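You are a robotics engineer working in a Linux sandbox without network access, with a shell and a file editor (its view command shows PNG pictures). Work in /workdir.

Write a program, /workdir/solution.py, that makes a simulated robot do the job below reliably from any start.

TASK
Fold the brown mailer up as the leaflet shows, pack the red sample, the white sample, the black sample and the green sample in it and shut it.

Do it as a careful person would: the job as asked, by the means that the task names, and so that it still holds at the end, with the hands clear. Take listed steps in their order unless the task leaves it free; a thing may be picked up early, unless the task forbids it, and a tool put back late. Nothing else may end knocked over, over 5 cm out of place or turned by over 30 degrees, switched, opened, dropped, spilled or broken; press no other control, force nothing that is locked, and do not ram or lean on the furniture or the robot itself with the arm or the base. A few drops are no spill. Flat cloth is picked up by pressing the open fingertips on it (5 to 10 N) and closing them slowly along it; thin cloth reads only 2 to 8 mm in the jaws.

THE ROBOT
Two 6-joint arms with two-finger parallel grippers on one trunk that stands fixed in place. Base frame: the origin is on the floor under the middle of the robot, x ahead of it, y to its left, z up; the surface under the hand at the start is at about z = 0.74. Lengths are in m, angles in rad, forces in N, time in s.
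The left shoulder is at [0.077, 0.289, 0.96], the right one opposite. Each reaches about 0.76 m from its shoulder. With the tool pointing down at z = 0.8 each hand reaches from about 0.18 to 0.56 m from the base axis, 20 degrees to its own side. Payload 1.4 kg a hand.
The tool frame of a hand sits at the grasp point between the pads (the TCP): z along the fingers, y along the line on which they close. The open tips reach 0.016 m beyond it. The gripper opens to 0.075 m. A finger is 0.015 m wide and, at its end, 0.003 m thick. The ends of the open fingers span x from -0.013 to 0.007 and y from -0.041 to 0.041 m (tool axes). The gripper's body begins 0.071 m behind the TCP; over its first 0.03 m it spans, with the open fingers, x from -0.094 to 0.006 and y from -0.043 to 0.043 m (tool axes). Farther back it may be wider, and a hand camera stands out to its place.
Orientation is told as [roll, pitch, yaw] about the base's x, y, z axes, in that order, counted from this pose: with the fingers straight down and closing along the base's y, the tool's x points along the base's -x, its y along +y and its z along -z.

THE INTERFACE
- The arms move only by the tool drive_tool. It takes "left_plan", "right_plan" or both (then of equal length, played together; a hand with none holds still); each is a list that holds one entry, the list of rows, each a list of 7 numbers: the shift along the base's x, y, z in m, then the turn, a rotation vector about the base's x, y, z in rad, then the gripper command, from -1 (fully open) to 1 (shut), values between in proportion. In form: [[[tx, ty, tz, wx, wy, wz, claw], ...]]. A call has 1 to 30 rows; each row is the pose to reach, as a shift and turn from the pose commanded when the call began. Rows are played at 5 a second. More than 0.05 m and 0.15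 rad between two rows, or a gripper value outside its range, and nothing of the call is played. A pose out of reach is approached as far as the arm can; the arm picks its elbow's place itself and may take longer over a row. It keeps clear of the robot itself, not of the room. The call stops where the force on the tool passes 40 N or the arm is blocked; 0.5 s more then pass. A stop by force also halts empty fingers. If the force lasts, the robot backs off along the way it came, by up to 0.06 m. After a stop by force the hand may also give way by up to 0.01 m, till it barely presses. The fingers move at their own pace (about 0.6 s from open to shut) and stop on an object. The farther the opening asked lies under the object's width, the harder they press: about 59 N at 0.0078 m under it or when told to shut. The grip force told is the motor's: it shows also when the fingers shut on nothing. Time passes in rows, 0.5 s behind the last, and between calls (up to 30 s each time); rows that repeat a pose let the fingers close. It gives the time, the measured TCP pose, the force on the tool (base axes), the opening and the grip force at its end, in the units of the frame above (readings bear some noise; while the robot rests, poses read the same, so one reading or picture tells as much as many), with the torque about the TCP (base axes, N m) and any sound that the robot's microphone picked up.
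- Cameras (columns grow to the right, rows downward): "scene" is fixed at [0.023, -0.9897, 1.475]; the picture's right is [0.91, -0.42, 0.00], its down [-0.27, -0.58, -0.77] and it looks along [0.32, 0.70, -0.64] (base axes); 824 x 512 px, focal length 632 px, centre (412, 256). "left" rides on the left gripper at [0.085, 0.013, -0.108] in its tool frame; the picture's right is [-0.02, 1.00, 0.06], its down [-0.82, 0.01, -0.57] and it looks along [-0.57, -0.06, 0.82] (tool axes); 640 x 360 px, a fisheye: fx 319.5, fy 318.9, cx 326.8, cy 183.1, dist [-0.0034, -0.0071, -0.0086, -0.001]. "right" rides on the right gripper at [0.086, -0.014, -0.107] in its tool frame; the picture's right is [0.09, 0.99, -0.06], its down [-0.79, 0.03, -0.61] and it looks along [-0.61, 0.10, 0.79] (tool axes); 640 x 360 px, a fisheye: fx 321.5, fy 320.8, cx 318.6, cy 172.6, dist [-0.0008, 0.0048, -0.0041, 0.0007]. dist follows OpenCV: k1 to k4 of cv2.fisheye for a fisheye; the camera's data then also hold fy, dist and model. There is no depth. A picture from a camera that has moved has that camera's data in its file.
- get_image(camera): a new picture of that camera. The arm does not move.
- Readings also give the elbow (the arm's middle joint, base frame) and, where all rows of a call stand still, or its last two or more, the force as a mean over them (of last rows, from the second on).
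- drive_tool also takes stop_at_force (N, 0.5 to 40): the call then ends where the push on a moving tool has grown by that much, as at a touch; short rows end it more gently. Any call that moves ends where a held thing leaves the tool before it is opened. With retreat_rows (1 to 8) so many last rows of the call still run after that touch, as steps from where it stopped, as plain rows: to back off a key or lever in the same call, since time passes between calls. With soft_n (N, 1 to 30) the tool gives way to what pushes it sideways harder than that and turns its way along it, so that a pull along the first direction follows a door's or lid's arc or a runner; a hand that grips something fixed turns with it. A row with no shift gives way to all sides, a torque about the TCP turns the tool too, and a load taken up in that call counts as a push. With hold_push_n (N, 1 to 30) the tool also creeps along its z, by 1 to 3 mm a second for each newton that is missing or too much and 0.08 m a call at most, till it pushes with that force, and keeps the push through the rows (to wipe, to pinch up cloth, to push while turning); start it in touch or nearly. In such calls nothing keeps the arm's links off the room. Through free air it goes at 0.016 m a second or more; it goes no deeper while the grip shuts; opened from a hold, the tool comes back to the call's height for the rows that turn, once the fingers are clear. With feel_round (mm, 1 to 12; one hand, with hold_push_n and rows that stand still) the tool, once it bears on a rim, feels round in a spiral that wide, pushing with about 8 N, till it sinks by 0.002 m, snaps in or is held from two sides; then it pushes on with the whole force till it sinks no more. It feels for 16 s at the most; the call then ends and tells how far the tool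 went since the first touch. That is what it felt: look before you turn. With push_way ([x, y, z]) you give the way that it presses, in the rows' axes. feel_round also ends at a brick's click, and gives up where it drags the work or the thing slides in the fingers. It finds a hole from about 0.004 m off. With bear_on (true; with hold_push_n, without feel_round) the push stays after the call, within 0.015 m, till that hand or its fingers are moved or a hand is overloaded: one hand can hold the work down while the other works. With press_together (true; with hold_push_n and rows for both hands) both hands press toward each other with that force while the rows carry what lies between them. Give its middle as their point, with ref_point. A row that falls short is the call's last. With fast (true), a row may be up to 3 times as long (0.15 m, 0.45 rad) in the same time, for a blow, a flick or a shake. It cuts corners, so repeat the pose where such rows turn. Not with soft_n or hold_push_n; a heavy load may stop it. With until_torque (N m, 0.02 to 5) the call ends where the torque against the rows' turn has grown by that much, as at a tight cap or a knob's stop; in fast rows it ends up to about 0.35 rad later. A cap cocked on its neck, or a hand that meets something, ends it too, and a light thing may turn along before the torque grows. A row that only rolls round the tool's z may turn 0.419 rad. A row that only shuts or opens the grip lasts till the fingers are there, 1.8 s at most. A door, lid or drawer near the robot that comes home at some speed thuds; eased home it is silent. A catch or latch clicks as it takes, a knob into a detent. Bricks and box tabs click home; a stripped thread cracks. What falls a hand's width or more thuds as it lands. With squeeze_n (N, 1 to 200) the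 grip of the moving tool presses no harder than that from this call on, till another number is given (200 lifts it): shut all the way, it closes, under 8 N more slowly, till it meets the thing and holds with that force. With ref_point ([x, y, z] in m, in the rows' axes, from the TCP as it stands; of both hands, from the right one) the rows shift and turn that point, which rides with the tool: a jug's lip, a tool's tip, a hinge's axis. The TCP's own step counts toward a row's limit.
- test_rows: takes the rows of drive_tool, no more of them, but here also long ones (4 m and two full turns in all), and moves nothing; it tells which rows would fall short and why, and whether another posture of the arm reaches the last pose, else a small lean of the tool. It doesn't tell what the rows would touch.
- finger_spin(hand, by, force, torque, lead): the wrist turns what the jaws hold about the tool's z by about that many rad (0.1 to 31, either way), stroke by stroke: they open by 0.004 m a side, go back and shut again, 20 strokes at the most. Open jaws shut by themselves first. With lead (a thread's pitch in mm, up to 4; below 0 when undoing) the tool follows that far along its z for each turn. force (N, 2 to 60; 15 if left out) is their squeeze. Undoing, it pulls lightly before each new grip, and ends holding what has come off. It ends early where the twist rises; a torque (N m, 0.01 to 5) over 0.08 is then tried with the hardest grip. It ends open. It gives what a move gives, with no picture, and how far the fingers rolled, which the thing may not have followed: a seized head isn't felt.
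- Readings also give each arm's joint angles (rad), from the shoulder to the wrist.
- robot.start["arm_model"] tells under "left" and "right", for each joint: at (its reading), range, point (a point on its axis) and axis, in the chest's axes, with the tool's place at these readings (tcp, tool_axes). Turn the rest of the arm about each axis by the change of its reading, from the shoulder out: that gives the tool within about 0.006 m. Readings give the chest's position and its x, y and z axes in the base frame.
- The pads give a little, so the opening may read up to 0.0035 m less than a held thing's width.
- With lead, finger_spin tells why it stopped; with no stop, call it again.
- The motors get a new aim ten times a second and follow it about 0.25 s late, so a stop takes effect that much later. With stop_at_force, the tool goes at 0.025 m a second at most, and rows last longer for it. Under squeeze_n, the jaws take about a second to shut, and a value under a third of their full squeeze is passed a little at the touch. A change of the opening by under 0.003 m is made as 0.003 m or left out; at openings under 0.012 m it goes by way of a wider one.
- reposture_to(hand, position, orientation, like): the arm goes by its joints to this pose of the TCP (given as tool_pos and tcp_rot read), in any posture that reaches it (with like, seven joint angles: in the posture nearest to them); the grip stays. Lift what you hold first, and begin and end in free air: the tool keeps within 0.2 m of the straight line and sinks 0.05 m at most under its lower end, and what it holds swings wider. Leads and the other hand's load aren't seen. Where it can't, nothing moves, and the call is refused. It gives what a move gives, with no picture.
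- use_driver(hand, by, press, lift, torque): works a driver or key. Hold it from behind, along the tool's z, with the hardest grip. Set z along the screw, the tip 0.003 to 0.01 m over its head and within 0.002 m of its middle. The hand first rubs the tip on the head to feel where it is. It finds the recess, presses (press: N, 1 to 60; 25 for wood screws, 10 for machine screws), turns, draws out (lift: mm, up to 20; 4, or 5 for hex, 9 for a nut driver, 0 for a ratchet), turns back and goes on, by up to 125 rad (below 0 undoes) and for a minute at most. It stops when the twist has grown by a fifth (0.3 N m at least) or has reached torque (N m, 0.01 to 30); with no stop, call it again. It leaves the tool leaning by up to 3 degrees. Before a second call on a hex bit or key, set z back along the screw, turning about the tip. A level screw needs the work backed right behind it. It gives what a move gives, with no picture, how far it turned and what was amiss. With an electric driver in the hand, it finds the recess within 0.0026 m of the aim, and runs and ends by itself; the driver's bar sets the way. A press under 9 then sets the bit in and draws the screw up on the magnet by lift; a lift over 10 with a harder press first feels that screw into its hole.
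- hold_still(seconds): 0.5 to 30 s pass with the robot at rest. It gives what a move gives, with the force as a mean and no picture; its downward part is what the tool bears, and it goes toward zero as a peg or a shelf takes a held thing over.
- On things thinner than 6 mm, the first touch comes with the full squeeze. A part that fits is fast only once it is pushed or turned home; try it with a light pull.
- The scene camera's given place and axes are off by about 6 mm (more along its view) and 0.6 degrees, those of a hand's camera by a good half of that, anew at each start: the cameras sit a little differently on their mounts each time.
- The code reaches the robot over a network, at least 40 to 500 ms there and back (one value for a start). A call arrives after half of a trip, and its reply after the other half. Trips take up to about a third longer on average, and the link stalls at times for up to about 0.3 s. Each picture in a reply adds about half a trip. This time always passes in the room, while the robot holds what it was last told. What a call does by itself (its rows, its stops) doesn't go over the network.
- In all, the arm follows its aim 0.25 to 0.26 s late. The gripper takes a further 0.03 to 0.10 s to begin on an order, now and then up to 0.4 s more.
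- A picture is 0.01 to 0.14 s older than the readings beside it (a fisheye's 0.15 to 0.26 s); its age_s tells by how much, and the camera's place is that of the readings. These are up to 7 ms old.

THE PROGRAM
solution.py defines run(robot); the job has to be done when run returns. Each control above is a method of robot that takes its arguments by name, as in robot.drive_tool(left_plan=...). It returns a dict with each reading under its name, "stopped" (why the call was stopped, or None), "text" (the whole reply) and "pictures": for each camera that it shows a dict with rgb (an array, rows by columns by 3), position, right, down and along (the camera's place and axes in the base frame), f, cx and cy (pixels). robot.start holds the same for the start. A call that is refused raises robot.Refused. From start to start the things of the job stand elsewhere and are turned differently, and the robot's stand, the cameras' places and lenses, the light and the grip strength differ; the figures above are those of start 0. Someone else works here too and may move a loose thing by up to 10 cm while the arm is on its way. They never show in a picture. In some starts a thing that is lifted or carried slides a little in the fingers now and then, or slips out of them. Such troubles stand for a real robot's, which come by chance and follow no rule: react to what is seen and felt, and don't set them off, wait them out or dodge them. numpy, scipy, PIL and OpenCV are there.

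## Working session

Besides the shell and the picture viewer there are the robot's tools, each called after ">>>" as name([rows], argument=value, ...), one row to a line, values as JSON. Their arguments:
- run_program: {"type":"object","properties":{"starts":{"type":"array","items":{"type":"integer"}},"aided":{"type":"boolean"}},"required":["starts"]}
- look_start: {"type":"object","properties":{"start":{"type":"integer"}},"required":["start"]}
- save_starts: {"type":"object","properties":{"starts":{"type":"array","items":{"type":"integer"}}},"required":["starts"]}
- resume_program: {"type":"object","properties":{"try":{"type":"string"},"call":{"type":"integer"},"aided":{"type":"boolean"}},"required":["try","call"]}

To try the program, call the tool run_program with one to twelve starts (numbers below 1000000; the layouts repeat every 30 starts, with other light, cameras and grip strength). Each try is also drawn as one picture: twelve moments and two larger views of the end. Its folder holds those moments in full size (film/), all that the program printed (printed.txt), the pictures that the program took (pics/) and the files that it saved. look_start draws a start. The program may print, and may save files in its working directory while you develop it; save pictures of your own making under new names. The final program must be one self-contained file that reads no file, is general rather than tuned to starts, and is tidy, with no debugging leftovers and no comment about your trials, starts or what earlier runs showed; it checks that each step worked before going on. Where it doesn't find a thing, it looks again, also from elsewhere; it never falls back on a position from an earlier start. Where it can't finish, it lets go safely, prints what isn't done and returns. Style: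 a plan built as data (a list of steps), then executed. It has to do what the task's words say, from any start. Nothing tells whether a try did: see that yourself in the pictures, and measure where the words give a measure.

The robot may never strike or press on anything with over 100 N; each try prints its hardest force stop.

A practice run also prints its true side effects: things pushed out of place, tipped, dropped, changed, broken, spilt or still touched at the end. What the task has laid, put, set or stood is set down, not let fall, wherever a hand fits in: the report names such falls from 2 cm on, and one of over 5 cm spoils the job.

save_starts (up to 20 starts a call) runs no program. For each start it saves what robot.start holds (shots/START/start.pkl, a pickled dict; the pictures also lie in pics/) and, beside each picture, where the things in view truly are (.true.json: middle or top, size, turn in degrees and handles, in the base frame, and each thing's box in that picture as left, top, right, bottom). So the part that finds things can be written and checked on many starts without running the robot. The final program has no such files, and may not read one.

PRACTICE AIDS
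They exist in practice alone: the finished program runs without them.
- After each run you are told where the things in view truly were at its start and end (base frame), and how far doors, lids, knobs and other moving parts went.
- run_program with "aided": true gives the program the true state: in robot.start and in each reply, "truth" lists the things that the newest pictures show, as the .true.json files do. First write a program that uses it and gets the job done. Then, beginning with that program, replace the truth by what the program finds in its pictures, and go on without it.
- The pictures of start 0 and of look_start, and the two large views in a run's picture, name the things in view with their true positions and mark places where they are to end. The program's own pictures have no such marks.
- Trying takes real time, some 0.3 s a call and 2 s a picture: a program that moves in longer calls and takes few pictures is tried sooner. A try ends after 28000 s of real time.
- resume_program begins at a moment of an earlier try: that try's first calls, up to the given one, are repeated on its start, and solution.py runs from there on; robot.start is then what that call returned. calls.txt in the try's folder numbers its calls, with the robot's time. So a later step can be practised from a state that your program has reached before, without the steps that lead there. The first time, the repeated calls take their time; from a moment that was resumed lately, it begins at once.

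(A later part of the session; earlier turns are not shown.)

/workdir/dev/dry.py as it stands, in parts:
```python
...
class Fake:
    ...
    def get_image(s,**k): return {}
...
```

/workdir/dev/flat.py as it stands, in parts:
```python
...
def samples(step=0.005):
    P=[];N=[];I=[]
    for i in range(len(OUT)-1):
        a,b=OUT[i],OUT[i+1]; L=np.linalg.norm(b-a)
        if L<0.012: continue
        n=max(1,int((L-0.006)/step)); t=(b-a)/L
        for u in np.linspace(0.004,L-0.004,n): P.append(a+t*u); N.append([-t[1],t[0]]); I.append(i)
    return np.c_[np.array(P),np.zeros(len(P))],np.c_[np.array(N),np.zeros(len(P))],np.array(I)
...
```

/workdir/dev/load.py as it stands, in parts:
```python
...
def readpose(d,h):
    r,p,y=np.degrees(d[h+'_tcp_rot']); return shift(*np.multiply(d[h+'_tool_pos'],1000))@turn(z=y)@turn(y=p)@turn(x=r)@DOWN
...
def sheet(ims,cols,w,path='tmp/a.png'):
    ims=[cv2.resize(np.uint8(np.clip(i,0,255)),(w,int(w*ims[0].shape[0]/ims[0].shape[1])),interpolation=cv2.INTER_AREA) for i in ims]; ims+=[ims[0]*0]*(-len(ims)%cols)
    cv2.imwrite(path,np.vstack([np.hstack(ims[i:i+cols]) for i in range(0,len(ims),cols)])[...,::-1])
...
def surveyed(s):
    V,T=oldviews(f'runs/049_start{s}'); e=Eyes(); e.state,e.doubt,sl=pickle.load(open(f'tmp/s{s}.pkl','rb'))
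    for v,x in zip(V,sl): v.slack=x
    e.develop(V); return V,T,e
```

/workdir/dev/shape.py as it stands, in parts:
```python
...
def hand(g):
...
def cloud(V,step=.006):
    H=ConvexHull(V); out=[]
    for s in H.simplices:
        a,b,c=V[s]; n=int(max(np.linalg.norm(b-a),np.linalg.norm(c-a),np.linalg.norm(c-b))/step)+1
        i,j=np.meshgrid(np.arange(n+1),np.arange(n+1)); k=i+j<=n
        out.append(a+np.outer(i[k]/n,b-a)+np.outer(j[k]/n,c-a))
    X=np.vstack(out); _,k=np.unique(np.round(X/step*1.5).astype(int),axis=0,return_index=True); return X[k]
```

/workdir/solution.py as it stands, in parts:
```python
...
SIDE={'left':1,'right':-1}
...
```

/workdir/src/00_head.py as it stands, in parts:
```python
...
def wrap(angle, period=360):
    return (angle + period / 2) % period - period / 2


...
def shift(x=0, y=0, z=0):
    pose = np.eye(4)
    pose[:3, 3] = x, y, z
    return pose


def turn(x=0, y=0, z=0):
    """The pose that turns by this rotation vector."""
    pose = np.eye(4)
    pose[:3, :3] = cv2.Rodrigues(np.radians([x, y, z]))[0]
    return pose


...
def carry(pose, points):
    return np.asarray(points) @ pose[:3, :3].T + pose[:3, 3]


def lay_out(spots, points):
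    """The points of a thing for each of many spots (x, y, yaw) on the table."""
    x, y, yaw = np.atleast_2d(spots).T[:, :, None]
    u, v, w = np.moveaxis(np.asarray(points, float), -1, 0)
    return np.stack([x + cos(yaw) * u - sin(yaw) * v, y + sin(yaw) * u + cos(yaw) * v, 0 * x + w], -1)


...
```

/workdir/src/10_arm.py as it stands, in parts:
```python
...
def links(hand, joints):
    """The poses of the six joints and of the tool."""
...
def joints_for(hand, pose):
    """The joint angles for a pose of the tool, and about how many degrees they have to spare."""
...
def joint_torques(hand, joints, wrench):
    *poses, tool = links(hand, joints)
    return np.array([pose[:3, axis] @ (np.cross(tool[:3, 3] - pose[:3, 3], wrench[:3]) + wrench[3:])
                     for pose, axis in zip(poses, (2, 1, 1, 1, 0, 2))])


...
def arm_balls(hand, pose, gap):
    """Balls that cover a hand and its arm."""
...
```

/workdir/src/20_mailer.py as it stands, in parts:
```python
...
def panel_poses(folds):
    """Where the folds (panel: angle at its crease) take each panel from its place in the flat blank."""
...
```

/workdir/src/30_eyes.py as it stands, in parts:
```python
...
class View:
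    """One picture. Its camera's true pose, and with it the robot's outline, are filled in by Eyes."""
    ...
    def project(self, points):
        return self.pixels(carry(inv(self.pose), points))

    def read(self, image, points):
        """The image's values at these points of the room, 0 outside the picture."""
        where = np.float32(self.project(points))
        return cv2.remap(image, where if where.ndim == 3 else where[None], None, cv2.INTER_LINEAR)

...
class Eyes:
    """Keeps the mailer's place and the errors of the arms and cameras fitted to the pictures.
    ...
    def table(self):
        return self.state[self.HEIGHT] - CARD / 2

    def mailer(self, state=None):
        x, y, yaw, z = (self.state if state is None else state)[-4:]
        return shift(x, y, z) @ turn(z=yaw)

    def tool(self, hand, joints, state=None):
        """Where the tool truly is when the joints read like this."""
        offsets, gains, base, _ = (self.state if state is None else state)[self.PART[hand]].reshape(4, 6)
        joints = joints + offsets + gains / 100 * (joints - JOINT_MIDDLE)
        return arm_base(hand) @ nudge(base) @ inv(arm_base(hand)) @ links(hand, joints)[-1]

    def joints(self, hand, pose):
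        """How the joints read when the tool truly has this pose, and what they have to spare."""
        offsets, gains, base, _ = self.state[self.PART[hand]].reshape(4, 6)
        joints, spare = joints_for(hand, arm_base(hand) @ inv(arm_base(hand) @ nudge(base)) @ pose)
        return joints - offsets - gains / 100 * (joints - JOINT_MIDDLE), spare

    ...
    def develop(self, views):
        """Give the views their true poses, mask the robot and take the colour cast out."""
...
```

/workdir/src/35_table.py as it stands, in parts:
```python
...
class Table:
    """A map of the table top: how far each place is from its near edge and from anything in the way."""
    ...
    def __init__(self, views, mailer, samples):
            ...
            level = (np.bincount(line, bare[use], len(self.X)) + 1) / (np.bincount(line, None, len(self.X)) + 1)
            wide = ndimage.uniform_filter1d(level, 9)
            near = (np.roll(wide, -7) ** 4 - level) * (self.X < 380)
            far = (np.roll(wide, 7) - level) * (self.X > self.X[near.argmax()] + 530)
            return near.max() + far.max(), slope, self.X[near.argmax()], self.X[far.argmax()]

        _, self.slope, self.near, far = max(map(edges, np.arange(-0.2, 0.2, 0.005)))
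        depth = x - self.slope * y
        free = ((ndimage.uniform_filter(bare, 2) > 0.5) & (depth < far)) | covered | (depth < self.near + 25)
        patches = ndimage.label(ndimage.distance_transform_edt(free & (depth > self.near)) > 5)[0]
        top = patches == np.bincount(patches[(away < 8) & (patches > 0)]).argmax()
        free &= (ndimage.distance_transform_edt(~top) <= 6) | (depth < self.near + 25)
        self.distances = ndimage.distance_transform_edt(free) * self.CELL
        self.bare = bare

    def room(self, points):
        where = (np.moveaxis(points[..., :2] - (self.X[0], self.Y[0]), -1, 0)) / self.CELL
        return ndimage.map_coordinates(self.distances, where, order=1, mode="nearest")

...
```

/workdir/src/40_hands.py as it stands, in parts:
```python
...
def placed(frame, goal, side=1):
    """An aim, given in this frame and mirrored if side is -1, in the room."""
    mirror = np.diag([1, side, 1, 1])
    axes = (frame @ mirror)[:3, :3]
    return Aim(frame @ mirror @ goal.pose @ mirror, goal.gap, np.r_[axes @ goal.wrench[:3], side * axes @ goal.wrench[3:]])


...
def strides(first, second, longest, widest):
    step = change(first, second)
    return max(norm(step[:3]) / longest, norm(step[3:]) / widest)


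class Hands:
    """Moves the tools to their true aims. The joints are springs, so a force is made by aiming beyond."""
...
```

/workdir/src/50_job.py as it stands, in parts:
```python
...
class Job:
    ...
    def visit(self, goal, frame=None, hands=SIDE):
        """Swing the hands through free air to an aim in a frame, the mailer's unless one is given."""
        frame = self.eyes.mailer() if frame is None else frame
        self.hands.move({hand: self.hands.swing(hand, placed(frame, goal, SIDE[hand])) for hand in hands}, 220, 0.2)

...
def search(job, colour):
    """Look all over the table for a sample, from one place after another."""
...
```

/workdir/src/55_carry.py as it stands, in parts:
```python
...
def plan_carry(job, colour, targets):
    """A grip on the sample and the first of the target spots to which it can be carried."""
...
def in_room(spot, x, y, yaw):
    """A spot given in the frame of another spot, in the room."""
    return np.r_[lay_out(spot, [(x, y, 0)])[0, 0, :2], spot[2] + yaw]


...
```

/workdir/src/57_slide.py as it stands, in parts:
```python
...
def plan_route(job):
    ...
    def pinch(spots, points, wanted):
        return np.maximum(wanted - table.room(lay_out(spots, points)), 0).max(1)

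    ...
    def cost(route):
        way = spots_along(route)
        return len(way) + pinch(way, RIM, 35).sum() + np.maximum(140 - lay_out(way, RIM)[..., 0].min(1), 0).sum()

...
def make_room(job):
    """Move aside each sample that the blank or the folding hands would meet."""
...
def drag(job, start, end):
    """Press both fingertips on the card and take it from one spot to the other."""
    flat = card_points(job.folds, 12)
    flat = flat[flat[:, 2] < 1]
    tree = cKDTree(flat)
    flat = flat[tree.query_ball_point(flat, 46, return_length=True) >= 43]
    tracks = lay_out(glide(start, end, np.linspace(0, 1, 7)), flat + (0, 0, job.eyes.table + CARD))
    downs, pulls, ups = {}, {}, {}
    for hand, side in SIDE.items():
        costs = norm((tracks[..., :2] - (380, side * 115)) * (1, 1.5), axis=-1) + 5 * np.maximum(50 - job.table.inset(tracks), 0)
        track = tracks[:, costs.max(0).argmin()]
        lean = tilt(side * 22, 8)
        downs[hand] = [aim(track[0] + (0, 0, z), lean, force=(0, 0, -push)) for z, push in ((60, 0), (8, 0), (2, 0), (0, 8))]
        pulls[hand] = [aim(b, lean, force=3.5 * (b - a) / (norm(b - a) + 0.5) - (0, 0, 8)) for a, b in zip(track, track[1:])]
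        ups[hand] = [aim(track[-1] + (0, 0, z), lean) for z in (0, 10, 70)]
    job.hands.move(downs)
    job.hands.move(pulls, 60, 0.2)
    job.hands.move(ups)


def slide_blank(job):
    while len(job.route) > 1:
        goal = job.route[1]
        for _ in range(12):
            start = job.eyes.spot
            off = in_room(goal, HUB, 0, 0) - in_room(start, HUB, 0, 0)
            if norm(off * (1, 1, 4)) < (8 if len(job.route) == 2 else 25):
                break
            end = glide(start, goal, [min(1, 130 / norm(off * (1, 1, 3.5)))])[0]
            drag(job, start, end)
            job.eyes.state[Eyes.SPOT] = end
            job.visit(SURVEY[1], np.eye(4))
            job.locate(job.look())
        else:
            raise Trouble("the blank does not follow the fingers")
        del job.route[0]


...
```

View /workdir/tmp/a.png

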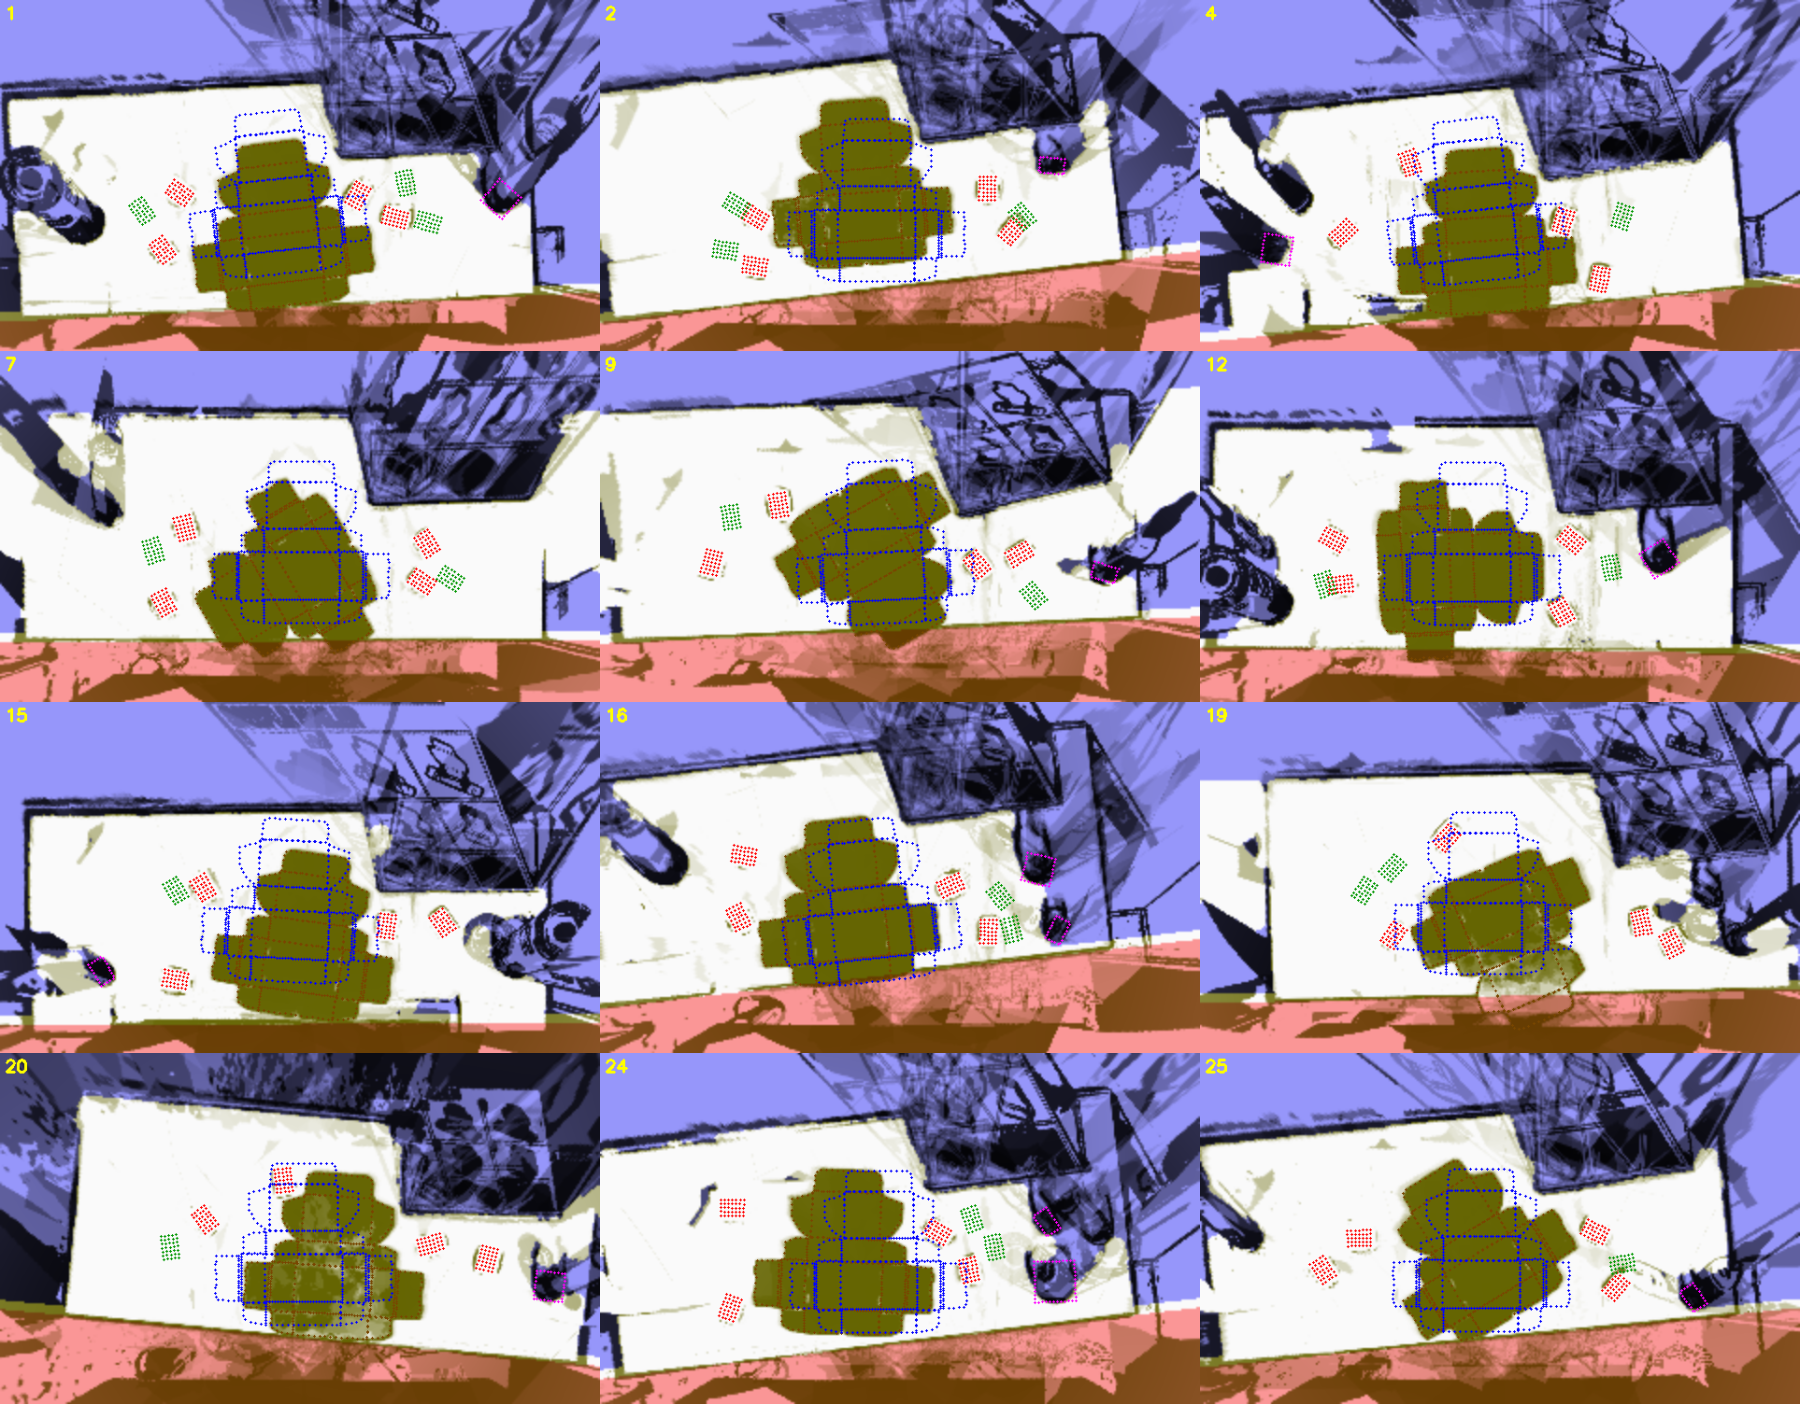

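```bash
cd /workdir && cat > tmp/t8.py <<'E'
exec(open('/workdir/dev/load.py').read())
import collections
def parts(job,hand,path,things):
    out=[]
    for i,goal in enumerate(path):
        balls = arm_balls(hand, goal.pose, goal.gap)
        middles, radii = balls[:, :3], balls[:, 3]
        height = middles[:, 2] - radii - job.eyes.table
        trunk = np.maximum(middles[:, 0] - 178, middles[:, 2] - 855) - radii
        clutter = np.maximum(job.table.room(middles) - radii - 10, height - 275)
        out+=[(round(v),n,i,len(path)) for v,n in zip((3 * (job.eyes.joints(hand, goal.pose)[1] - 2), trunk.min(), clutter.min(),height[radii > 12].min() - 8, (things.query(middles)[0] - radii).min() - 2),('joint','trunk','clutter%s'%np.round(balls[clutter.argmin()]),'table','things'))]
    return min(out)
for s,col in ((4,'black'),(12,'black'),(15,'red')):
    V,T,e=surveyed(s); S={c:np.r_[np.multiply(T[c+' sample']['centre'][:2],1000),T[c+' sample']['yaw']] for c in COLOURS}
    j=Job.__new__(Job); j.eyes=e; j.samples=S; j.folds=dict.fromkeys(PANELS,0); j.hands=Hands.__new__(Hands); j.hands.eyes=e
    j.table=Table(V,e.mailer(),list(S.values()))
    def clearance(*a):
        r=parts(*a); log.append(r); return r[0]
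    def move_sample(job,c,targets):
        global log; log=[]
        try: g,tg=plan_carry(job,c,targets); job.samples[c]=tg
        except Trouble as x: print(s,c,job.samples[c],collections.Counter([r[1:] for r in log if r[0]<=0]).most_common(8))
    make_room(j)
E
python tmp/t8.py
```

```text
4 black [ 559.  238. -161.] [(('joint', 0, 2), 16), (('joint', 1, 2), 13), (('clutter[ 165.  287. 1010.   40.]', 0, 2), 2), (('clutter[177. 290. 977.  40.]', 1, 2), 1), (('clutter[ 165.  287. 1009.   40.]', 0, 2), 1), (('clutter[ 153.  284. 1025.   40.]', 0, 2), 1), (('clutter[ 148.  281. 1030.   40.]', 0, 2), 1), (('clutter[172. 277. 989.  40.]', 1, 2), 1)]
12 black [ 296. -168.   29.] [(('joint', 0, 2), 18), (('trunk', 0, 2), 7), (('joint', 1, 2), 7), (('clutter[ 226. -217.  878.   27.]', 0, 2), 1), (('clutter[ 250. -183.  896.   27.]', 0, 2), 1), (('clutter[ 219. -211.  991.   40.]', 0, 2), 1), (('clutter[ 244. -152. 1052.   40.]', 0, 2), 1), (('clutter[ 233. -180.  937.   11.]', 11, 13), 1)]
15 red [ 395. -234.  172.] [(('joint', 0, 2), 23), (('joint', 1, 2), 3), (('clutter[ 505. -230.  939.   40.]', 0, 2), 1), (('clutter[ 454. -221.  961.   40.]', 0, 2), 1), (('clutter[ 495. -246. 1012.   40.]', 1, 2), 1), (('clutter[ 197. -263. 1014.   27.]', 1, 5), 1), (('clutter[ 189. -267. 1014.   27.]', 1, 6), 1), (('clutter[ 453. -276.  939.   40.]', 0, 2), 1)]
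```

```bash
cd /workdir && cat > dev/ed.py <<'E'
"helper: rep(file, old, new)"
import glob
def rep(key,old,new,n=1):
    p,=glob.glob('/workdir/src/%s*.py'%key) if key[0].isdigit() else ['/workdir/'+key]
    s=open(p).read(); assert s.count(old)>=1 and (n==0 or s.count(old)==n),(p,s.count(old),old); open(p,'w').write(s.replace(old,new))
def cut(key,a,b,new):
    p,=glob.glob('/workdir/src/%s*.py'%key) if key[0].isdigit() else ['/workdir/'+key]
    s=open(p).read(); i=s.index(a); j=s.index(b,i) if b else len(s); open(p,'w').write(s[:i]+new+s[j:])
E
python - <<'E'
exec(open('dev/ed.py').read())
rep('35','''        free = ((ndimage.uniform_filter(bare, 2) > 0.5) & (depth < far)) | covered | (depth < self.near + 25)
''','''        fringe = (depth < self.near + 25) | ((x < 250) & (abs(y) < 420))  # the edge, and the robot's own shadow
        blobs = ndimage.label((ndimage.uniform_filter(bare, 2) < 0.5) & ~covered & ~fringe)[0]
        free = ((blobs == 0) | (np.bincount(blobs.ravel())[blobs] < 30)) & (depth < far)
''')
rep('35','''<= 6) | (depth < self.near + 25)''','''<= 6) | fringe''')
rep('55','''np.maximum(job.table.room(middles) - radii - 10, height - 275)''','''np.maximum(job.table.room(middles) - radii - 10 + height / 7, height - 275) / 2''')
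rep('57','''        return len(way) + pinch(way, RIM, 35).sum() + np.maximum(140 - lay_out(way, RIM)[..., 0].min(1), 0).sum()''',
'''        return len(way) + 5 * len(route) + 3 * pinch(way, RIM, 30).max() + max(120 - lay_out(way, RIM)[..., 0].min(), 0)''')
E
cat > dev/hook.py <<'E'


# ================================================================ development hook
import pickle as _pk, base64 as _b64, time as _time, zlib as _z, traceback as _tb
np.set_printoptions(precision=1, suppress=True, linewidth=200)
_OUT = []
def say(*a):
    _OUT.append(" ".join(map(str, a))); open("out.txt", "w").write("\n".join(_OUT) + "\n")
_print = print
def print(*a):
    say("!!", *a); _print(*[str(x)[:70] for x in a])
_ABBR = {"front wall": "F", "back wall": "B", "lid": "LID", "tuck flap": "TK"}
for _h in SIDE:
    for _k, _v in (("lid wing", "W"), ("front ear", "fe"), ("back ear", "be"), ("outer wall", "O"), ("wall top", "T"), ("inner wall", "I")):
        _ABBR[f"{_h} {_k}"] = _h[0] + _v
class _Spy:
    def __init__(s, robot):
        s.r, s.start, s.Refused, s.n, s.T, s.age, s.log, s.t = robot, robot.start, robot.Refused, _N0, {}, {}, [], 0; s.note("start", robot.start)
    def note(s, name, d):
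        for t in d.get("truth", []): s.T[t["name"]] = t; s.age[t["name"]] = s.n
        s.t = d.get("time_s", s.t)
        e = {k: v for k, v in d.items() if k not in ("pictures", "arm_model")}; e["n"] = s.n; e["call"] = name
        e["pictures"] = {c: {**p, "rgb": cv2.imencode(".jpg", np.uint8(p["rgb"]), [1, 97, cv2.IMWRITE_JPEG_SAMPLING_FACTOR, cv2.IMWRITE_JPEG_SAMPLING_FACTOR_444])[1]} for c, p in (d.get("pictures") or {}).items()}
        j = getattr(s, "job", None)
        if j: e.update(state=j.eyes.state.copy(), folds=dict(j.folds), white=dict(j.eyes.white))
        s.log.append(e)
        for line in d.get("text", "").split("\n"):
            if re.search("heard|leant|out of reach|stopped in", line): say("   #%d" % s.n, line[:110])
    def __getattr__(s, name):
        f = getattr(s.r, name)
        def g(**k):
            d = f(**k); s.n += 1; s.note(name, d); return d
        return g
def _true(job, name="brown mailer"):
    t = job.hands.robot.T.get(name)
    return None if t is None else np.r_[np.multiply(t["centre"][:2], 1000), wrap(t["yaw"] + 90 * (name == "brown mailer")), t["centre"][2] * 1000]
def _status(job, tag):
    r = job.hands.robot; t = _true(job); o = "#%d %.0fs %s | %s" % (r.n, r.t, tag, np.int32(np.round(job.eyes.state[-4:])))
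    if t is not None and r.n - r.age["brown mailer"] < 4: d = job.eyes.state[-4:] - t; d[2] = wrap(d[2]); o += " err%s" % d
    A = {a: round(r.T["brown mailer " + k]["now"]) for k, a in _ABBR.items() if r.n - r.age.get("brown mailer " + k, -9) < 4}
    o += "".join(" %s%d" % (a, v) for a, v in A.items() if abs(v - _SEEN.get(a, 0)) > 2)
    _SEEN.update({a: v for a, v in A.items() if abs(v - _SEEN.get(a, 0)) > 2}); say(o)
_SEEN = {}
def peek(job, tag, cameras=("scene",)):
    for c in cameras: job.hands.robot.get_image(camera=c)
    _status(job, "  ." + tag + " g%.0f/%.0f" % (job.hands.gap("left"), job.hands.gap("right")))
def _wrap(cls, name, after):
    f = getattr(cls, name)
    def g(self, *a, **k):
        out = f(self, *a, **k); after(self, out, *a, **k); return out
    setattr(cls, name, g)
def _after_spy(job, out, views, colour, *a, **k):
    t = _true(job, colour + " sample"); s = job.samples.get(colour)
    if not out or t is None or norm(s[:2] - t[:2]) > 4 or abs(wrap(s[2] - t[2], 180)) > 5: say("   spy", colour, out, s, "true", t)
def _after_fit(eyes, out, *a, **k):
    if out < 0.7: say("   fit %.2f" % out, eyes.spot)
def _after_gauge(job, out, views, name, *a, **k):
    key = {"front": "front wall", "back": "back wall", "flap": "tuck flap"}.get(name, name.replace("outer", "outer wall").replace("top", "wall top").replace("inner", "inner wall").replace("wing", "lid wing"))
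    t = job.hands.robot.T.get("brown mailer " + key)
    if t is None or abs(t["now"] - out) > 6: say("   gauge", name, out, "true", t and t["now"])
_wrap(Job, "spy", _after_spy); _wrap(Eyes, "fit", _after_fit); _wrap(Job, "gauge", _after_gauge)
def _freeze(job):
    d = {k: v for k, v in vars(job).items() if k not in ("eyes", "hands", "table")}
    h = {k: v for k, v in vars(job.hands).items() if k not in ("robot", "eyes", "reading")}; h["aims"] = {k: tuple(v) for k, v in h["aims"].items()}
    t = job.table and {k: np.float16(v) if k == "distances" else v for k, v in vars(job.table).items() if k != "bare"}
    return _pk.dumps((d, vars(job.eyes), h, t))
def _thaw(job, blob):
    d, e, h, t = _pk.loads(blob); vars(job).update(d); vars(job.eyes).update(e); h["aims"] = {k: Aim(*v) for k, v in h["aims"].items()}; vars(job.hands).update(h)
    if t: job.table = Table.__new__(Table); vars(job.table).update(t); job.table.distances = np.float64(job.table.distances)
_STATES = {}
def mark(job, index):
    _STATES[job.hands.robot.n] = index, _freeze(job)
class _Halt(BaseException): pass
_Job0, _plan0, _carry0, _run0 = Job, make_plan, carry_out, run
def Job(robot):
    job = robot.job = _Job0(robot)
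    if _BLOB: _thaw(job, _z.decompress(_b64.b64decode(_BLOB)))
    return job
def make_plan():
    return _plan0()[_FIRST:_LAST]
def carry_out(job, step):
    names = [s.name for s in _plan0()]; index = names.index(step.name) if step.name in names else -1
    mark(job, index); ok = _carry0(job, step); _status(job, "%d %s" % (index, step.name[:24])); mark(job, index + 1); return ok
def run(robot):
    spy = _Spy.__new__(_Spy); spy.job = None; spy.__init__(robot); t0 = _time.time()
    try: _run0(spy)
    except _Halt: say("halt")
    except Exception: say(_tb.format_exc()[-900:])
    say("real %.0fs cpu %.0fs" % (_time.time() - t0, _time.process_time()))
    _pk.dump(spy.log, open("log.pkl", "wb")); _pk.dump(_STATES, open("states.pkl", "wb"))
E
cat > dev/build <<'E'
#!/usr/bin/env python
"build [final] [last=N] [first=N] [from=RUNDIR:CALL] [extra.py ...]"
import sys,glob,pickle,zlib,base64,os
os.chdir('/workdir'); A=dict(a.split('=') for a in sys.argv[1:] if '=' in a)
s=''.join(open(f).read() for f in sorted(glob.glob('src/[0-9]*.py')))
if 'final' not in sys.argv:
    blob,first,n=None,0,0
    if 'from' in A:
        d,n=A['from'].split(':'); n=int(n); d,=glob.glob('runs/%s*'%d) if '_' not in d else ['runs/'+d]; first,b=pickle.load(open(d+'/states.pkl','rb'))[n]; blob=base64.b64encode(zlib.compress(b)).decode(); print('resume',d,n,'step',first)
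    s+='\n_BLOB,_FIRST,_LAST,_N0=%r,%d,%s,%d\n'%(blob,int(A.get('first',first)),int(A['last'])+1 if 'last' in A else None,n)+open('dev/hook.py').read()+''.join(open(a).read() for a in sys.argv[1:] if a.endswith('.py'))
compile(s,'solution.py','exec'); open('solution.py','w').write(s)
E
chmod +x dev/build; python tmp/t7.py; dev/build last=3
```

```text
1 [388.  54.   6.] 2  g180/0 w0/0 r180/30 1s
2 [368.  60.   0.] 4  g0/0 r0/0 1s
4 [372.  60.   6.] 2  b180/15 w0/30 1s
7 [392.  -6.   0.] 4  w0/0 r0/0 1s
9 [392.  36.   3.] 4  w0/15 g0/15 1s
12 [388.  72.   0.] 2  w0/-15 r0/42 b0/-15 1s
15 [372.  18.  -3.] 2  b180/0 r180/30 1s
16 [372.  72.   6.] 2  g180/0 w0/0 1s
19 [392.  42.   0.] 2  b180/0 w180/30 1s
20 [392. -12.   0.] 2  r-14/42 1s
24 [372.  54.   0.] 2  b0/0 w0/30 1s
25 [376.  42.  -3.] 4  r0/0 1s
```

>>> run_program(starts=[8], aided=true)

```text
start 8: the program ran to its end; ended at 404 s after 290 calls; force stops 0; side effects: none; picture: runs/051_start8/film.png
truly, at the start (base frame, m): brown mailer middle [0.391, -0.007, 0.748], turned -92.0 degrees; red sample middle [0.28, 0.346, 0.756], turned 0.0 degrees; brown mailer inside top [0.395, -0.007, 0.75], turned -92.0 degrees; white sample middle [0.41, -0.377, 0.756], turned -148.0 degrees; black sample middle [0.283, -0.264, 0.756], turned 177.0 degrees; green sample middle [0.507, 0.285, 0.756], turned -67.0 degrees; brown mailer left front ear middle [0.302, 0.125, 0.748], turned to -0.0 degrees (shut 90.0, open 0.0); brown mailer right front ear middle [0.293, -0.132, 0.748], turned to -0.0 degrees (shut 90.0, open 0.0); brown mailer right outer wall middle [0.387, -0.142, 0.748], turned to 0.0 degrees (shut 90.0, open 0.0); brown mailer right wall top middle [0.386, -0.176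, 0.748], turned to 0.0 degrees (shut 90.0, open 0.0); brown mailer left outer wall middle [0.396, 0.128, 0.748], turned to 0.0 degrees (shut 90.0, open 0.0); brown mailer left wall top middle [0.397, 0.163, 0.748], turned to 0.0 degrees (shut 90.0, open 0.0); brown mailer right inner wall middle [0.385, -0.211, 0.748], turned to 0.0 degrees (shut 90.0, open 0.0); brown mailer left inner wall middle [0.398, 0.197, 0.748], turned to 0.0 degrees (shut 90.0, open 0.0); brown mailer front wall middle [0.296, -0.003, 0.748], turned to 0.0 degrees (shut 90.0, open 0.0); brown mailer right back ear middle [0.481, -0.138, 0.748], turned to 0.0 degrees (shut 90.0, open 0.0)
truly, at the end (base frame, m): brown mailer middle [0.392, -0.007, 0.748], turned -92.0 degrees; red sample middle [0.28, 0.346, 0.756], turned 0.0 degrees; brown mailer inside top [0.396, -0.007, 0.75], turned -92.0 degrees; white sample middle [0.41, -0.377, 0.756], turned -148.0 degrees; black sample middle [0.27, -0.299, 0.756], turned 175.0 degrees; green sample middle [0.507, 0.285, 0.756], turned -67.0 degrees; brown mailer left front ear middle [0.302, 0.124, 0.748], turned to -0.0 degrees (shut 90.0, open 0.0); brown mailer right front ear middle [0.295, -0.133, 0.748], turned to -0.0 degrees (shut 90.0, open 0.0); brown mailer left outer wall middle [0.396, 0.128, 0.748], turned to -0.0 degrees (shut 90.0, open 0.0); brown mailer right outer wall middle [0.389, -0.142, 0.748], turned to -0.0 degrees (shut 90.0, open 0.0); brown mailer left wall top middle [0.397, 0.163, 0.748], turned to 0.1 degrees (shut 90.0, open 0.0); brown mailer right wall top middle [0.388, -0.177, 0.748], turned to 0.1 degrees (shut 90.0, open 0.0); brown mailer left inner wall middle [0.398, 0.197, 0.748], turned to -0.0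 degrees (shut 90.0, open 0.0); brown mailer right inner wall middle [0.387, -0.211, 0.748], turned to -0.0 degrees (shut 90.0, open 0.0); brown mailer front wall middle [0.297, -0.004, 0.748], turned to 0.0 degrees (shut 90.0, open 0.0); brown mailer left back ear middle [0.49, 0.119, 0.748], turned to 0.0 degrees (shut 90.0, open 0.0)
truly, parts that move: brown mailer left front ear turns from 90 (shut) to 0 (open) degrees: -0 at the start, -0 to -0 on the way, -0 at the end; brown mailer right front ear turns from 90 (shut) to 0 (open) degrees: -0 at the start, -0 to -0 on the way, -0 at the end; brown mailer right outer wall turns from 90 (shut) to 0 (open) degrees: 0 at the start, 0 to 0 on the way, -0 at the end; brown mailer right wall top turns from 90 (shut) to 0 (open) degrees: 0 at the start, 0 to 0.1 on the way, 0.1 at the end; brown mailer left outer wall turns from 90 (shut) to 0 (open) degrees: 0 at the start, 0 to 0 on the way, -0 at the end; brown mailer left wall top turns from 90 (shut) to 0 (open) degrees: 0 at the start, 0 to 0.1 on the way, 0.1 at the end; brown mailer right inner wall turns from 90 (shut) to 0 (open) degrees: 0 at the start, 0 to 0 on the way, -0 at the end; brown mailer left inner wall turns from 90 (shut) to 0 (open) degrees: 0 at the start, 0 to 0 on the way, -0 at the end
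slide the mailer between the hands: the blank does not follow the fing
slide the mailer between the hands: the blank does not follow the fing
slide the mailer between the hands: the blank does not follow the fing
Not done: slide the mailer between the hands; look at the mailer closely
```

```bash
cd /workdir && cat > dev/o <<'E'
#!/bin/bash
# print out.txt of the latest run (all its starts)
cd /workdir; r=${1:-$(ls -d runs/*/ | sort | tail -1 | sed 's,runs/,,; s,_.*,,')}; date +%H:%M; for d in runs/${r}_*; do echo "== $d"; cat $d/out.txt; done
E
dev/o
```

```text
09:28
== runs/051_start8
#19 20s 0 find the mailer and the  | [391  -8  -2 749] err[-0.4 -0.5  0.   1.4]
#29 54s 1 move samples out of the  | [391  -8  -2 749] err[-0.4 -0.5  0.   1.4]
!! slide the mailer between the hands: the blank does not follow the fingers
!! slide the mailer between the hands: the blank does not follow the fingers
!! slide the mailer between the hands: the blank does not follow the fingers
#290 404s 2 slide the mailer between | [391  -8  -2 749] err[-0.6 -0.9  0.3  1.4]
!! Not done: slide the mailer between the hands; look at the mailer closely
real 431s cpu 26s
```

```bash
cd /workdir && cat >> dev/load.py <<'E'
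def getlog(d):
    if '_' not in d: d,=[os.path.basename(x) for x in glob.glob('runs/%s_*'%d)]
    return pickle.load(open('runs/%s/log.pkl'%d,'rb'))
def eyes_at(e):
    y=Eyes(); y.state=e['state'].copy(); y.white=dict(e['white']); return y
def jts(e): return {h:joints_for(h,readpose(e,h))[0] for h in SIDE}
def viewat(L,n,y=None):
    e=[x for x in L if x['n']==n][0]; r=[x for x in L if x['n']<=n and 'left_tool_pos' in x][-1]; (c,p),=e['pictures'].items()
    v=View(c,{**p,'rgb':cv2.imdecode(p['rgb'],1)},jts(r),{h:r[h+'_opening']*1000 for h in SIDE})
    if y is not False: (y or eyes_at(e)).develop([v])
    return v
def truthat(L,n):
    T={}
    for e in L:
        if e['n']<=n:
            for t in e.get('truth',[]): T[t['name']]=t
    return T
def jobat(d,n):
    if '_' not in d: d,=[os.path.basename(x) for x in glob.glob('runs/%s_*'%d)]
    dd,e,h,t=pickle.loads(pickle.load(open('runs/%s/states.pkl'%d,'rb'))[n][1]); j=Job.__new__(Job); vars(j).update(dd); j.eyes=Eyes(); vars(j.eyes).update(e)
    j.hands=Hands.__new__(Hands); h['aims']={k:Aim(*v) for k,v in h['aims'].items()}; vars(j.hands).update(h); j.hands.eyes=j.eyes
    if t: j.table=Table.__new__(Table); vars(j.table).update(t); j.table.distances=np.float64(j.table.distances)
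    return j
E
cat > dev/tr <<'E'
#!/usr/bin/env python
"tr RUN a b [w]: tips in mailer frame (w: world), forces, gaps per call"
exec(open('/workdir/dev/load.py').read())
L=getlog(sys.argv[1]); a,b=map(int,sys.argv[2:4])
for e in L:
    if a<=e['n']<=b and 'left_tool_pos' in e and 'state' in e:
        y=eyes_at(e); M=shift(z=-y.table) if 'w' in sys.argv[4:] else inv(y.mailer()); q=jts(e)
        print(e['n'],'%.1f'%e['time_s'],*['%s %s g%.0f F%s'%(h[0],np.int32(np.round(carry(M@y.tool(h,q[h]),TIP))),e[h+'_opening']*1000,np.int32(np.round(e[h+'_ft_force']))) for h in SIDE],e['stopped'] or '')
E
cat > dev/pics <<'E'
#!/usr/bin/env python
"pics RUN n n n ... : pictures of these calls with the model outline; or a-b"
exec(open('/workdir/dev/load.py').read())
L=getlog(sys.argv[1]); ns=[]
for a in sys.argv[2:]:
    if a[0].isdigit(): r=list(map(int,a.split('-'))); ns+=[e['n'] for e in L if r[0]<=e['n']<=r[-1] and len(e['pictures'])==1]
ims=[]
for n in ns:
    e=[x for x in L if x['n']==n][0]; y=eyes_at([x for x in L if x['n']>n and x['call']!='get_image'][0] if any(x['n']>n and x['call']!='get_image' for x in L) else e); v=viewat(L,n,y); im=cv2.imdecode(list(e['pictures'].values())[0]['rgb'],1)
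    if 'raw' not in sys.argv:
        for name,pose in panel_poses(e['folds']).items():
            for u in v.project(carry(y.mailer()@pose,EDGES[name][0])): cv2.circle(im,tuple(np.int32(np.clip(u,-999,9999)).tolist()),0,(0,0,255),-1)
    if v.camera=='scene':
        c=np.int32(np.clip(v.project(carry(y.mailer(),(20,0,50))),(176,99),(824-176,512-99))); im=cv2.resize(im[c[1]-99:c[1]+99,c[0]-176:c[0]+176],(640,360),interpolation=cv2.INTER_CUBIC)
    cv2.putText(im,'%d %s'%(n,v.camera),(5,20),0,.6,(255,255,0),2); ims.append(im)
c=1 if len(ims)==1 else 2 if len(ims) in(2,4) else 3 if len(ims)<13 else 4
sheet(ims,c,{1:800,2:640,3:520,4:400}[c])
E
chmod +x dev/tr dev/pics; dev/tr 051 20 50 w; python -c "
exec(open('/workdir/dev/load.py').read())
print(jobat('051',29).route)"
```

```text
20 37.8 l [260 271 183] g75 F[-1  1  0] r [ 260 -270  181] g75 F[1 1 0] 
21 40.0 l [260 271 183] g75 F[ 1 -1  0] r [ 281 -264   60] g75 F[-1 -2  0] 
23 41.9 l [260 271 183] g75 F[ 1 -1 -1] r [ 280 -266    6] g75 F[0 0 1] 
24 46.0 l [260 271 183] g75 F[0 0 0] r [ 279 -265    4] g42 F[0 0 0] 
25 47.2 l [260 271 183] g75 F[0 0 0] r [ 265 -301   33] g42 F[ 2  1 -1] 
26 48.8 l [260 271 183] g75 F[0 0 1] r [ 267 -301    4] g42 F[2 1 0] 
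27 51.6 l [260 271 183] g75 F[ 0 -1  0] r [ 265 -301   61] g75 F[ 1  0 -1] 
29 53.9 l [260 271 183] g75 F[0 0 0] r [ 260 -270  182] g75 F[3 0 0] 
30 57.1 l [379 115   2] g0 F[0 1 8] r [ 372 -119    1] g0 F[0 1 8] 
31 59.1 l [378 115   2] g0 F[2 0 9] r [ 373 -118    2] g0 F[-3 -1  9] 
32 60.9 l [379 113  74] g0 F[ 1  1 -1] r [ 378 -113   71] g0 F[ 0  0 -1] 
33 62.9 l [259 100 222] g75 F[-1  0 -1] r [ 258 -100  222] g75 F[2 2 1] 
37 66.6 l [382 115   2] g0 F[ 0  0 11] r [ 373 -118    1] g0 F[ 0  0 10] 
38 68.6 l [381 115   2] g0 F[ 2 -1  9] r [ 373 -118    1] g0 F[-3  0  9] 
39 70.2 l [381 114  74] g0 F[ 0  2 -2] r [ 379 -115   74] g0 F[ 2  1 -1] 
40 72.2 l [260 100 223] g75 F[ 0  0 -1] r [ 257 -100  221] g75 F[0 0 0] 
44 75.9 l [381 118   2] g0 F[-1  1  9] r [ 373 -119    1] g0 F[-2  0  9] 
45 77.9 l [379 117   2] g0 F[3 0 9] r [ 374 -118    2] g0 F[-2 -1 10] 
46 79.5 l [381 115  74] g0 F[ 1  1 -1] r [ 379 -114   72] g0 F[ 0 -1 -3] 
47 81.5 l [260  98 222] g75 F[ 2 -1  1] r [ 259 -101  222] g75 F[1 1 1] 
[array([390.6,  -7.5,  -2. ]), array([392.,  -6.,   0.])]
```

```bash
cd /workdir && python - <<'E'
exec(open('dev/ed.py').read())
rep('57','force=3.5 * (b - a) / (norm(b - a) + 0.5) - (0, 0, 8)','force=5 * (b - a) / (norm(b - a) + 0.1) - (0, 0, 8)')
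rep('57','''            if norm(off * (1, 1, 4)) < (8 if len(job.route) == 2 else 25):
''','''            if all(abs(off) < ((6, 9, 3) if len(job.route) == 2 else (20, 20, 8))):
''')
E
cat > dev/dry2.py <<'E'
"dry run of the skills on an ideal robot: dry2.py x,y,yaw ... [steps=a-b]"
exec(open('/workdir/dev/load.py').read())
sys.path.insert(0,'/workdir/dev'); import shape,inspect
@lru_cache(None)
def hc(g):
    A=shape.hand(g); X=[shape.cloud(V/1000,.008)*1000 for V in A.values()]; return np.vstack(X),sum([[k]*len(x) for k,x in zip(A,X)],[])
def pts(h,pose,g):
    X,n=hc(round(float(g)/5)*5); X=[carry(pose,X)]; n=list(n); P=links(h,joints_for(h,pose)[0]); o=[p[:3,3]/1000 for p in P]; a4=P[4][:3,0]; a3=P[3][:3,1]
    for k,a,b,r in (('j5',o[4]-a4*.03,o[4]-a4*.092,.031),('j4',o[3]-a3*.035,o[3]+a3*.035,.031),('fore',o[2],o[3],.035)):
        Y=np.vstack([shape.cyl(a,a+(b-a)*t,r,10) for t in np.linspace(.1,1,6)])*1000; X.append(Y); n+=[k]*len(Y)
    return np.vstack(X),n
W={}
def note(kind,v,info):
    f=[x for x in inspect.stack(0) if '/src/' in x.filename and x.filename.split('/')[-1][:2] not in('40','50')]; k=(kind,'%s:%d'%(f[0].function,f[0].lineno) if f else '')
    if k not in W or v<W[k][0]: W[k]=(round(v),info)
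class Fake:
    Refused=ZeroDivisionError
    def __init__(s): s.s={h:[placed(np.eye(4),HOME,SIDE[h]).pose,75] for h in SIDE}; s.t=0; s.n=0; s.start=s.out()
    def out(s):
        from scipy.spatial.transform import Rotation as Rot
        o=dict(text='',stopped=None,time_s=s.t)
        for h,(P,g) in s.s.items(): o.update({h+'_tool_pos':P[:3,3]/1000,h+'_tcp_rot':Rot.from_matrix((P@DOWN)[:3,:3]).as_euler('xyz'),h+'_opening':g/1000,h+'_ft_force':[0,0,0]})
        return o
    def drive_tool(s,**k):
        s0=dict(s.s); P={h:k[h+'_plan'][0] for h in s.s if h+'_plan' in k}; s.n+=1; near=(999,)
        for i in range(len(list(P.values())[0])):
            for h in P:
                r=np.array(P[h][i]); Q=turn(*np.degrees(r[3:6]))@s0[h][0]; Q[:3,3]=s0[h][0][:3,3]+1000*r[:3]; assert strides(s.s[h][0],Q,50,8.59)<=1; s.s[h]=[Q,(1-r[6])*37.5]
                X,n=hc(round(float(s.s[h][1])/5)*5); X=carry(Q,X); x=np.maximum(X[:,0]-175,X[:,2]-850); near=min(near,(x.min(),h,n[x.argmin()]))
            s.t+=.2
        if near[0]<6: note('BODY',near[0],near[1:])
        s.t+=.8; return s.out()
play0=Hands.play
def play(self,rows,options):
    worst=(99,);low=(99,);lim=(99,)
    for i,row in list(enumerate(rows))[::-2]:
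        A={**self.aims,**row}; C={h:pts(h,a.pose,a.gap) for h,a in A.items()}; (X,na),(Y,nb)=C.values(); d,j=cKDTree(Y).query(X,distance_upper_bound=30); a=d.argmin()
        if d[a]<worst[0]: worst=(d[a],i,na[a],nb[j[a]])
        for h in row:
            X,n=C[h]; z=np.where([x[:2] in('f0','f1','f2') for x in n],9999,X[:,2]); a=z.argmin(); low=min(low,(z[a]-self.eyes.table,i,h,n[a]))
            q,sp=joints_for(h,row[h].pose); q2=q+joint_torques(h,q,row[h].wrench)/JOINT_STIFFNESS; lim=min(lim,(min(sp,*(q2-JOINT_RANGE[0]),*(JOINT_RANGE[1]-q2)),i,h,str(np.int32(q2))))
    if worst[0]<22: note('ARMS',worst[0],worst[1:])
    if low[0]<10: note('TABLE',low[0],low[1:])
    if lim[0]<3: note('LIMIT',lim[0],lim[1:])
    return play0(self,rows,options)
Hands.play=play; Job.look=lambda *a,**k:[]; Job.locate=lambda *a,**k:None; Job.spy=lambda *a,**k:True; Job.gauge=lambda s,v,name,*a,**k:s.folds[name]; need=lambda *a:None; peek=lambda *a:None; mark=lambda *a:None
class Free:
    room=lambda s,p:np.full(p.shape[:-1],300.); inset=room
A=dict(a.split('=') for a in sys.argv[1:] if '=' in a); a,b=map(int,A.get('steps','3-99').split('-'))
for spot in [x for x in sys.argv[1:] if ',' in x]:
    W.clear(); f=Fake(); j=Job(f); j.eyes.state[-4:]=*map(float,spot.split(',')),742; j.eyes.fit=lambda *a,**k:1; j.table=Free(); j.route=[j.eyes.spot]
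    j.samples={c:np.array(s,float) for c,s in zip(COLOURS,((300,400,0),(410,-377,-148),(270,-330,177),(507,345,-67)))}
    if a>3: j.visit(LOOKOUT)
    for st in make_plan()[a:b+1]:
        st.act(j,*st.arguments)
        if st.act is pack: k=len(j.packed); j.packed[st.arguments[0]]=in_room(j.eyes.spot,*SLOTS[[0,1,3,2][k]][:2],90); j.samples.pop(st.arguments[0],0); j.visit(LOOKOUT)
        elif st.check: st.check(j,*st.arguments)
    print('==',spot,'%.0fs %d calls'%(f.t,f.n))
    for k,v in W.items(): print(' ',*k,v[0],*v[1])
E
python dev/dry2.py 392,0,0 368,60,0 372,72,6
```

```text
== 392,0,0 535s 176 calls
  BODY roll_side:153 -1 left cam
== 368,60,0 538s 176 calls
  BODY fold_ear:47 3 left cam
  BODY fold_ear:48 3 left cam
  BODY crease_walls:96 -6 left cam
  BODY lift_wall:87 -5 right cam
  BODY lift_wall:89 4 right cam
  BODY stand_walls:118 3 right cam
  BODY stand_walls:119 5 left cam
  BODY stand_walls:123 4 right cam
  BODY roll_side:153 -25 left cam
  LIMIT roll_side:154 -3 24 right [ 25  25 125  11 -33 120]
  BODY roll_side:154 -15 left cam
  LIMIT build_box:164 -3 0 right [ 25  34 129  13 -23 120]
  LIMIT box_stands:169 2 0 right [ 25  19 121  21 -31 116]
  LIMIT fold_wing:31 -9 7 right [ 17  38 117  -8 -59 127]
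  LIMIT fold_wing:33 -9 1 right [ 17  39 114  -6 -59 127]
  LIMIT fold_wing:35 -9 1 right [ 17  38 116  -8 -59 127]
  LIMIT crease_lid:46 -4 8 right [ 19  25 103  25 -50 121]
  LIMIT crease_lid:47 -1 1 right [ 20  19 114   6 -45 118]
== 372,72,6 540s 176 calls
  BODY fold_ear:47 -19 left cam
  BODY fold_ear:48 -20 left cam
  BODY crease_walls:96 -7 left cam
  BODY lift_wall:87 2 right cam
  LIMIT lift_wall:87 -1 7 right [31 82 13 79  0 25]
  BODY stand_walls:119 5 left cam
  BODY roll_side:153 -29 left cam
  BODY roll_side:154 -18 left cam
  BODY pack:132 1 left cam
  BODY take:70 -7 left cam
  BODY take:71 -7 left cam
  BODY pack:135 -4 left cam
  LIMIT fold_wing:31 -1 7 right [ 19  43 104   5 -61 118]
  LIMIT fold_wing:33 -1 1 right [ 19  45 101   7 -61 118]
  LIMIT fold_wing:35 -1 1 right [ 19  43 104   6 -61 118]
  LIMIT shut_lid:87 -5 6 right [ 42  60  13  83 -16 -52]
  LIMIT shut_lid:88 -1 0 right [ 43  60  13  83 -15 -51]
```

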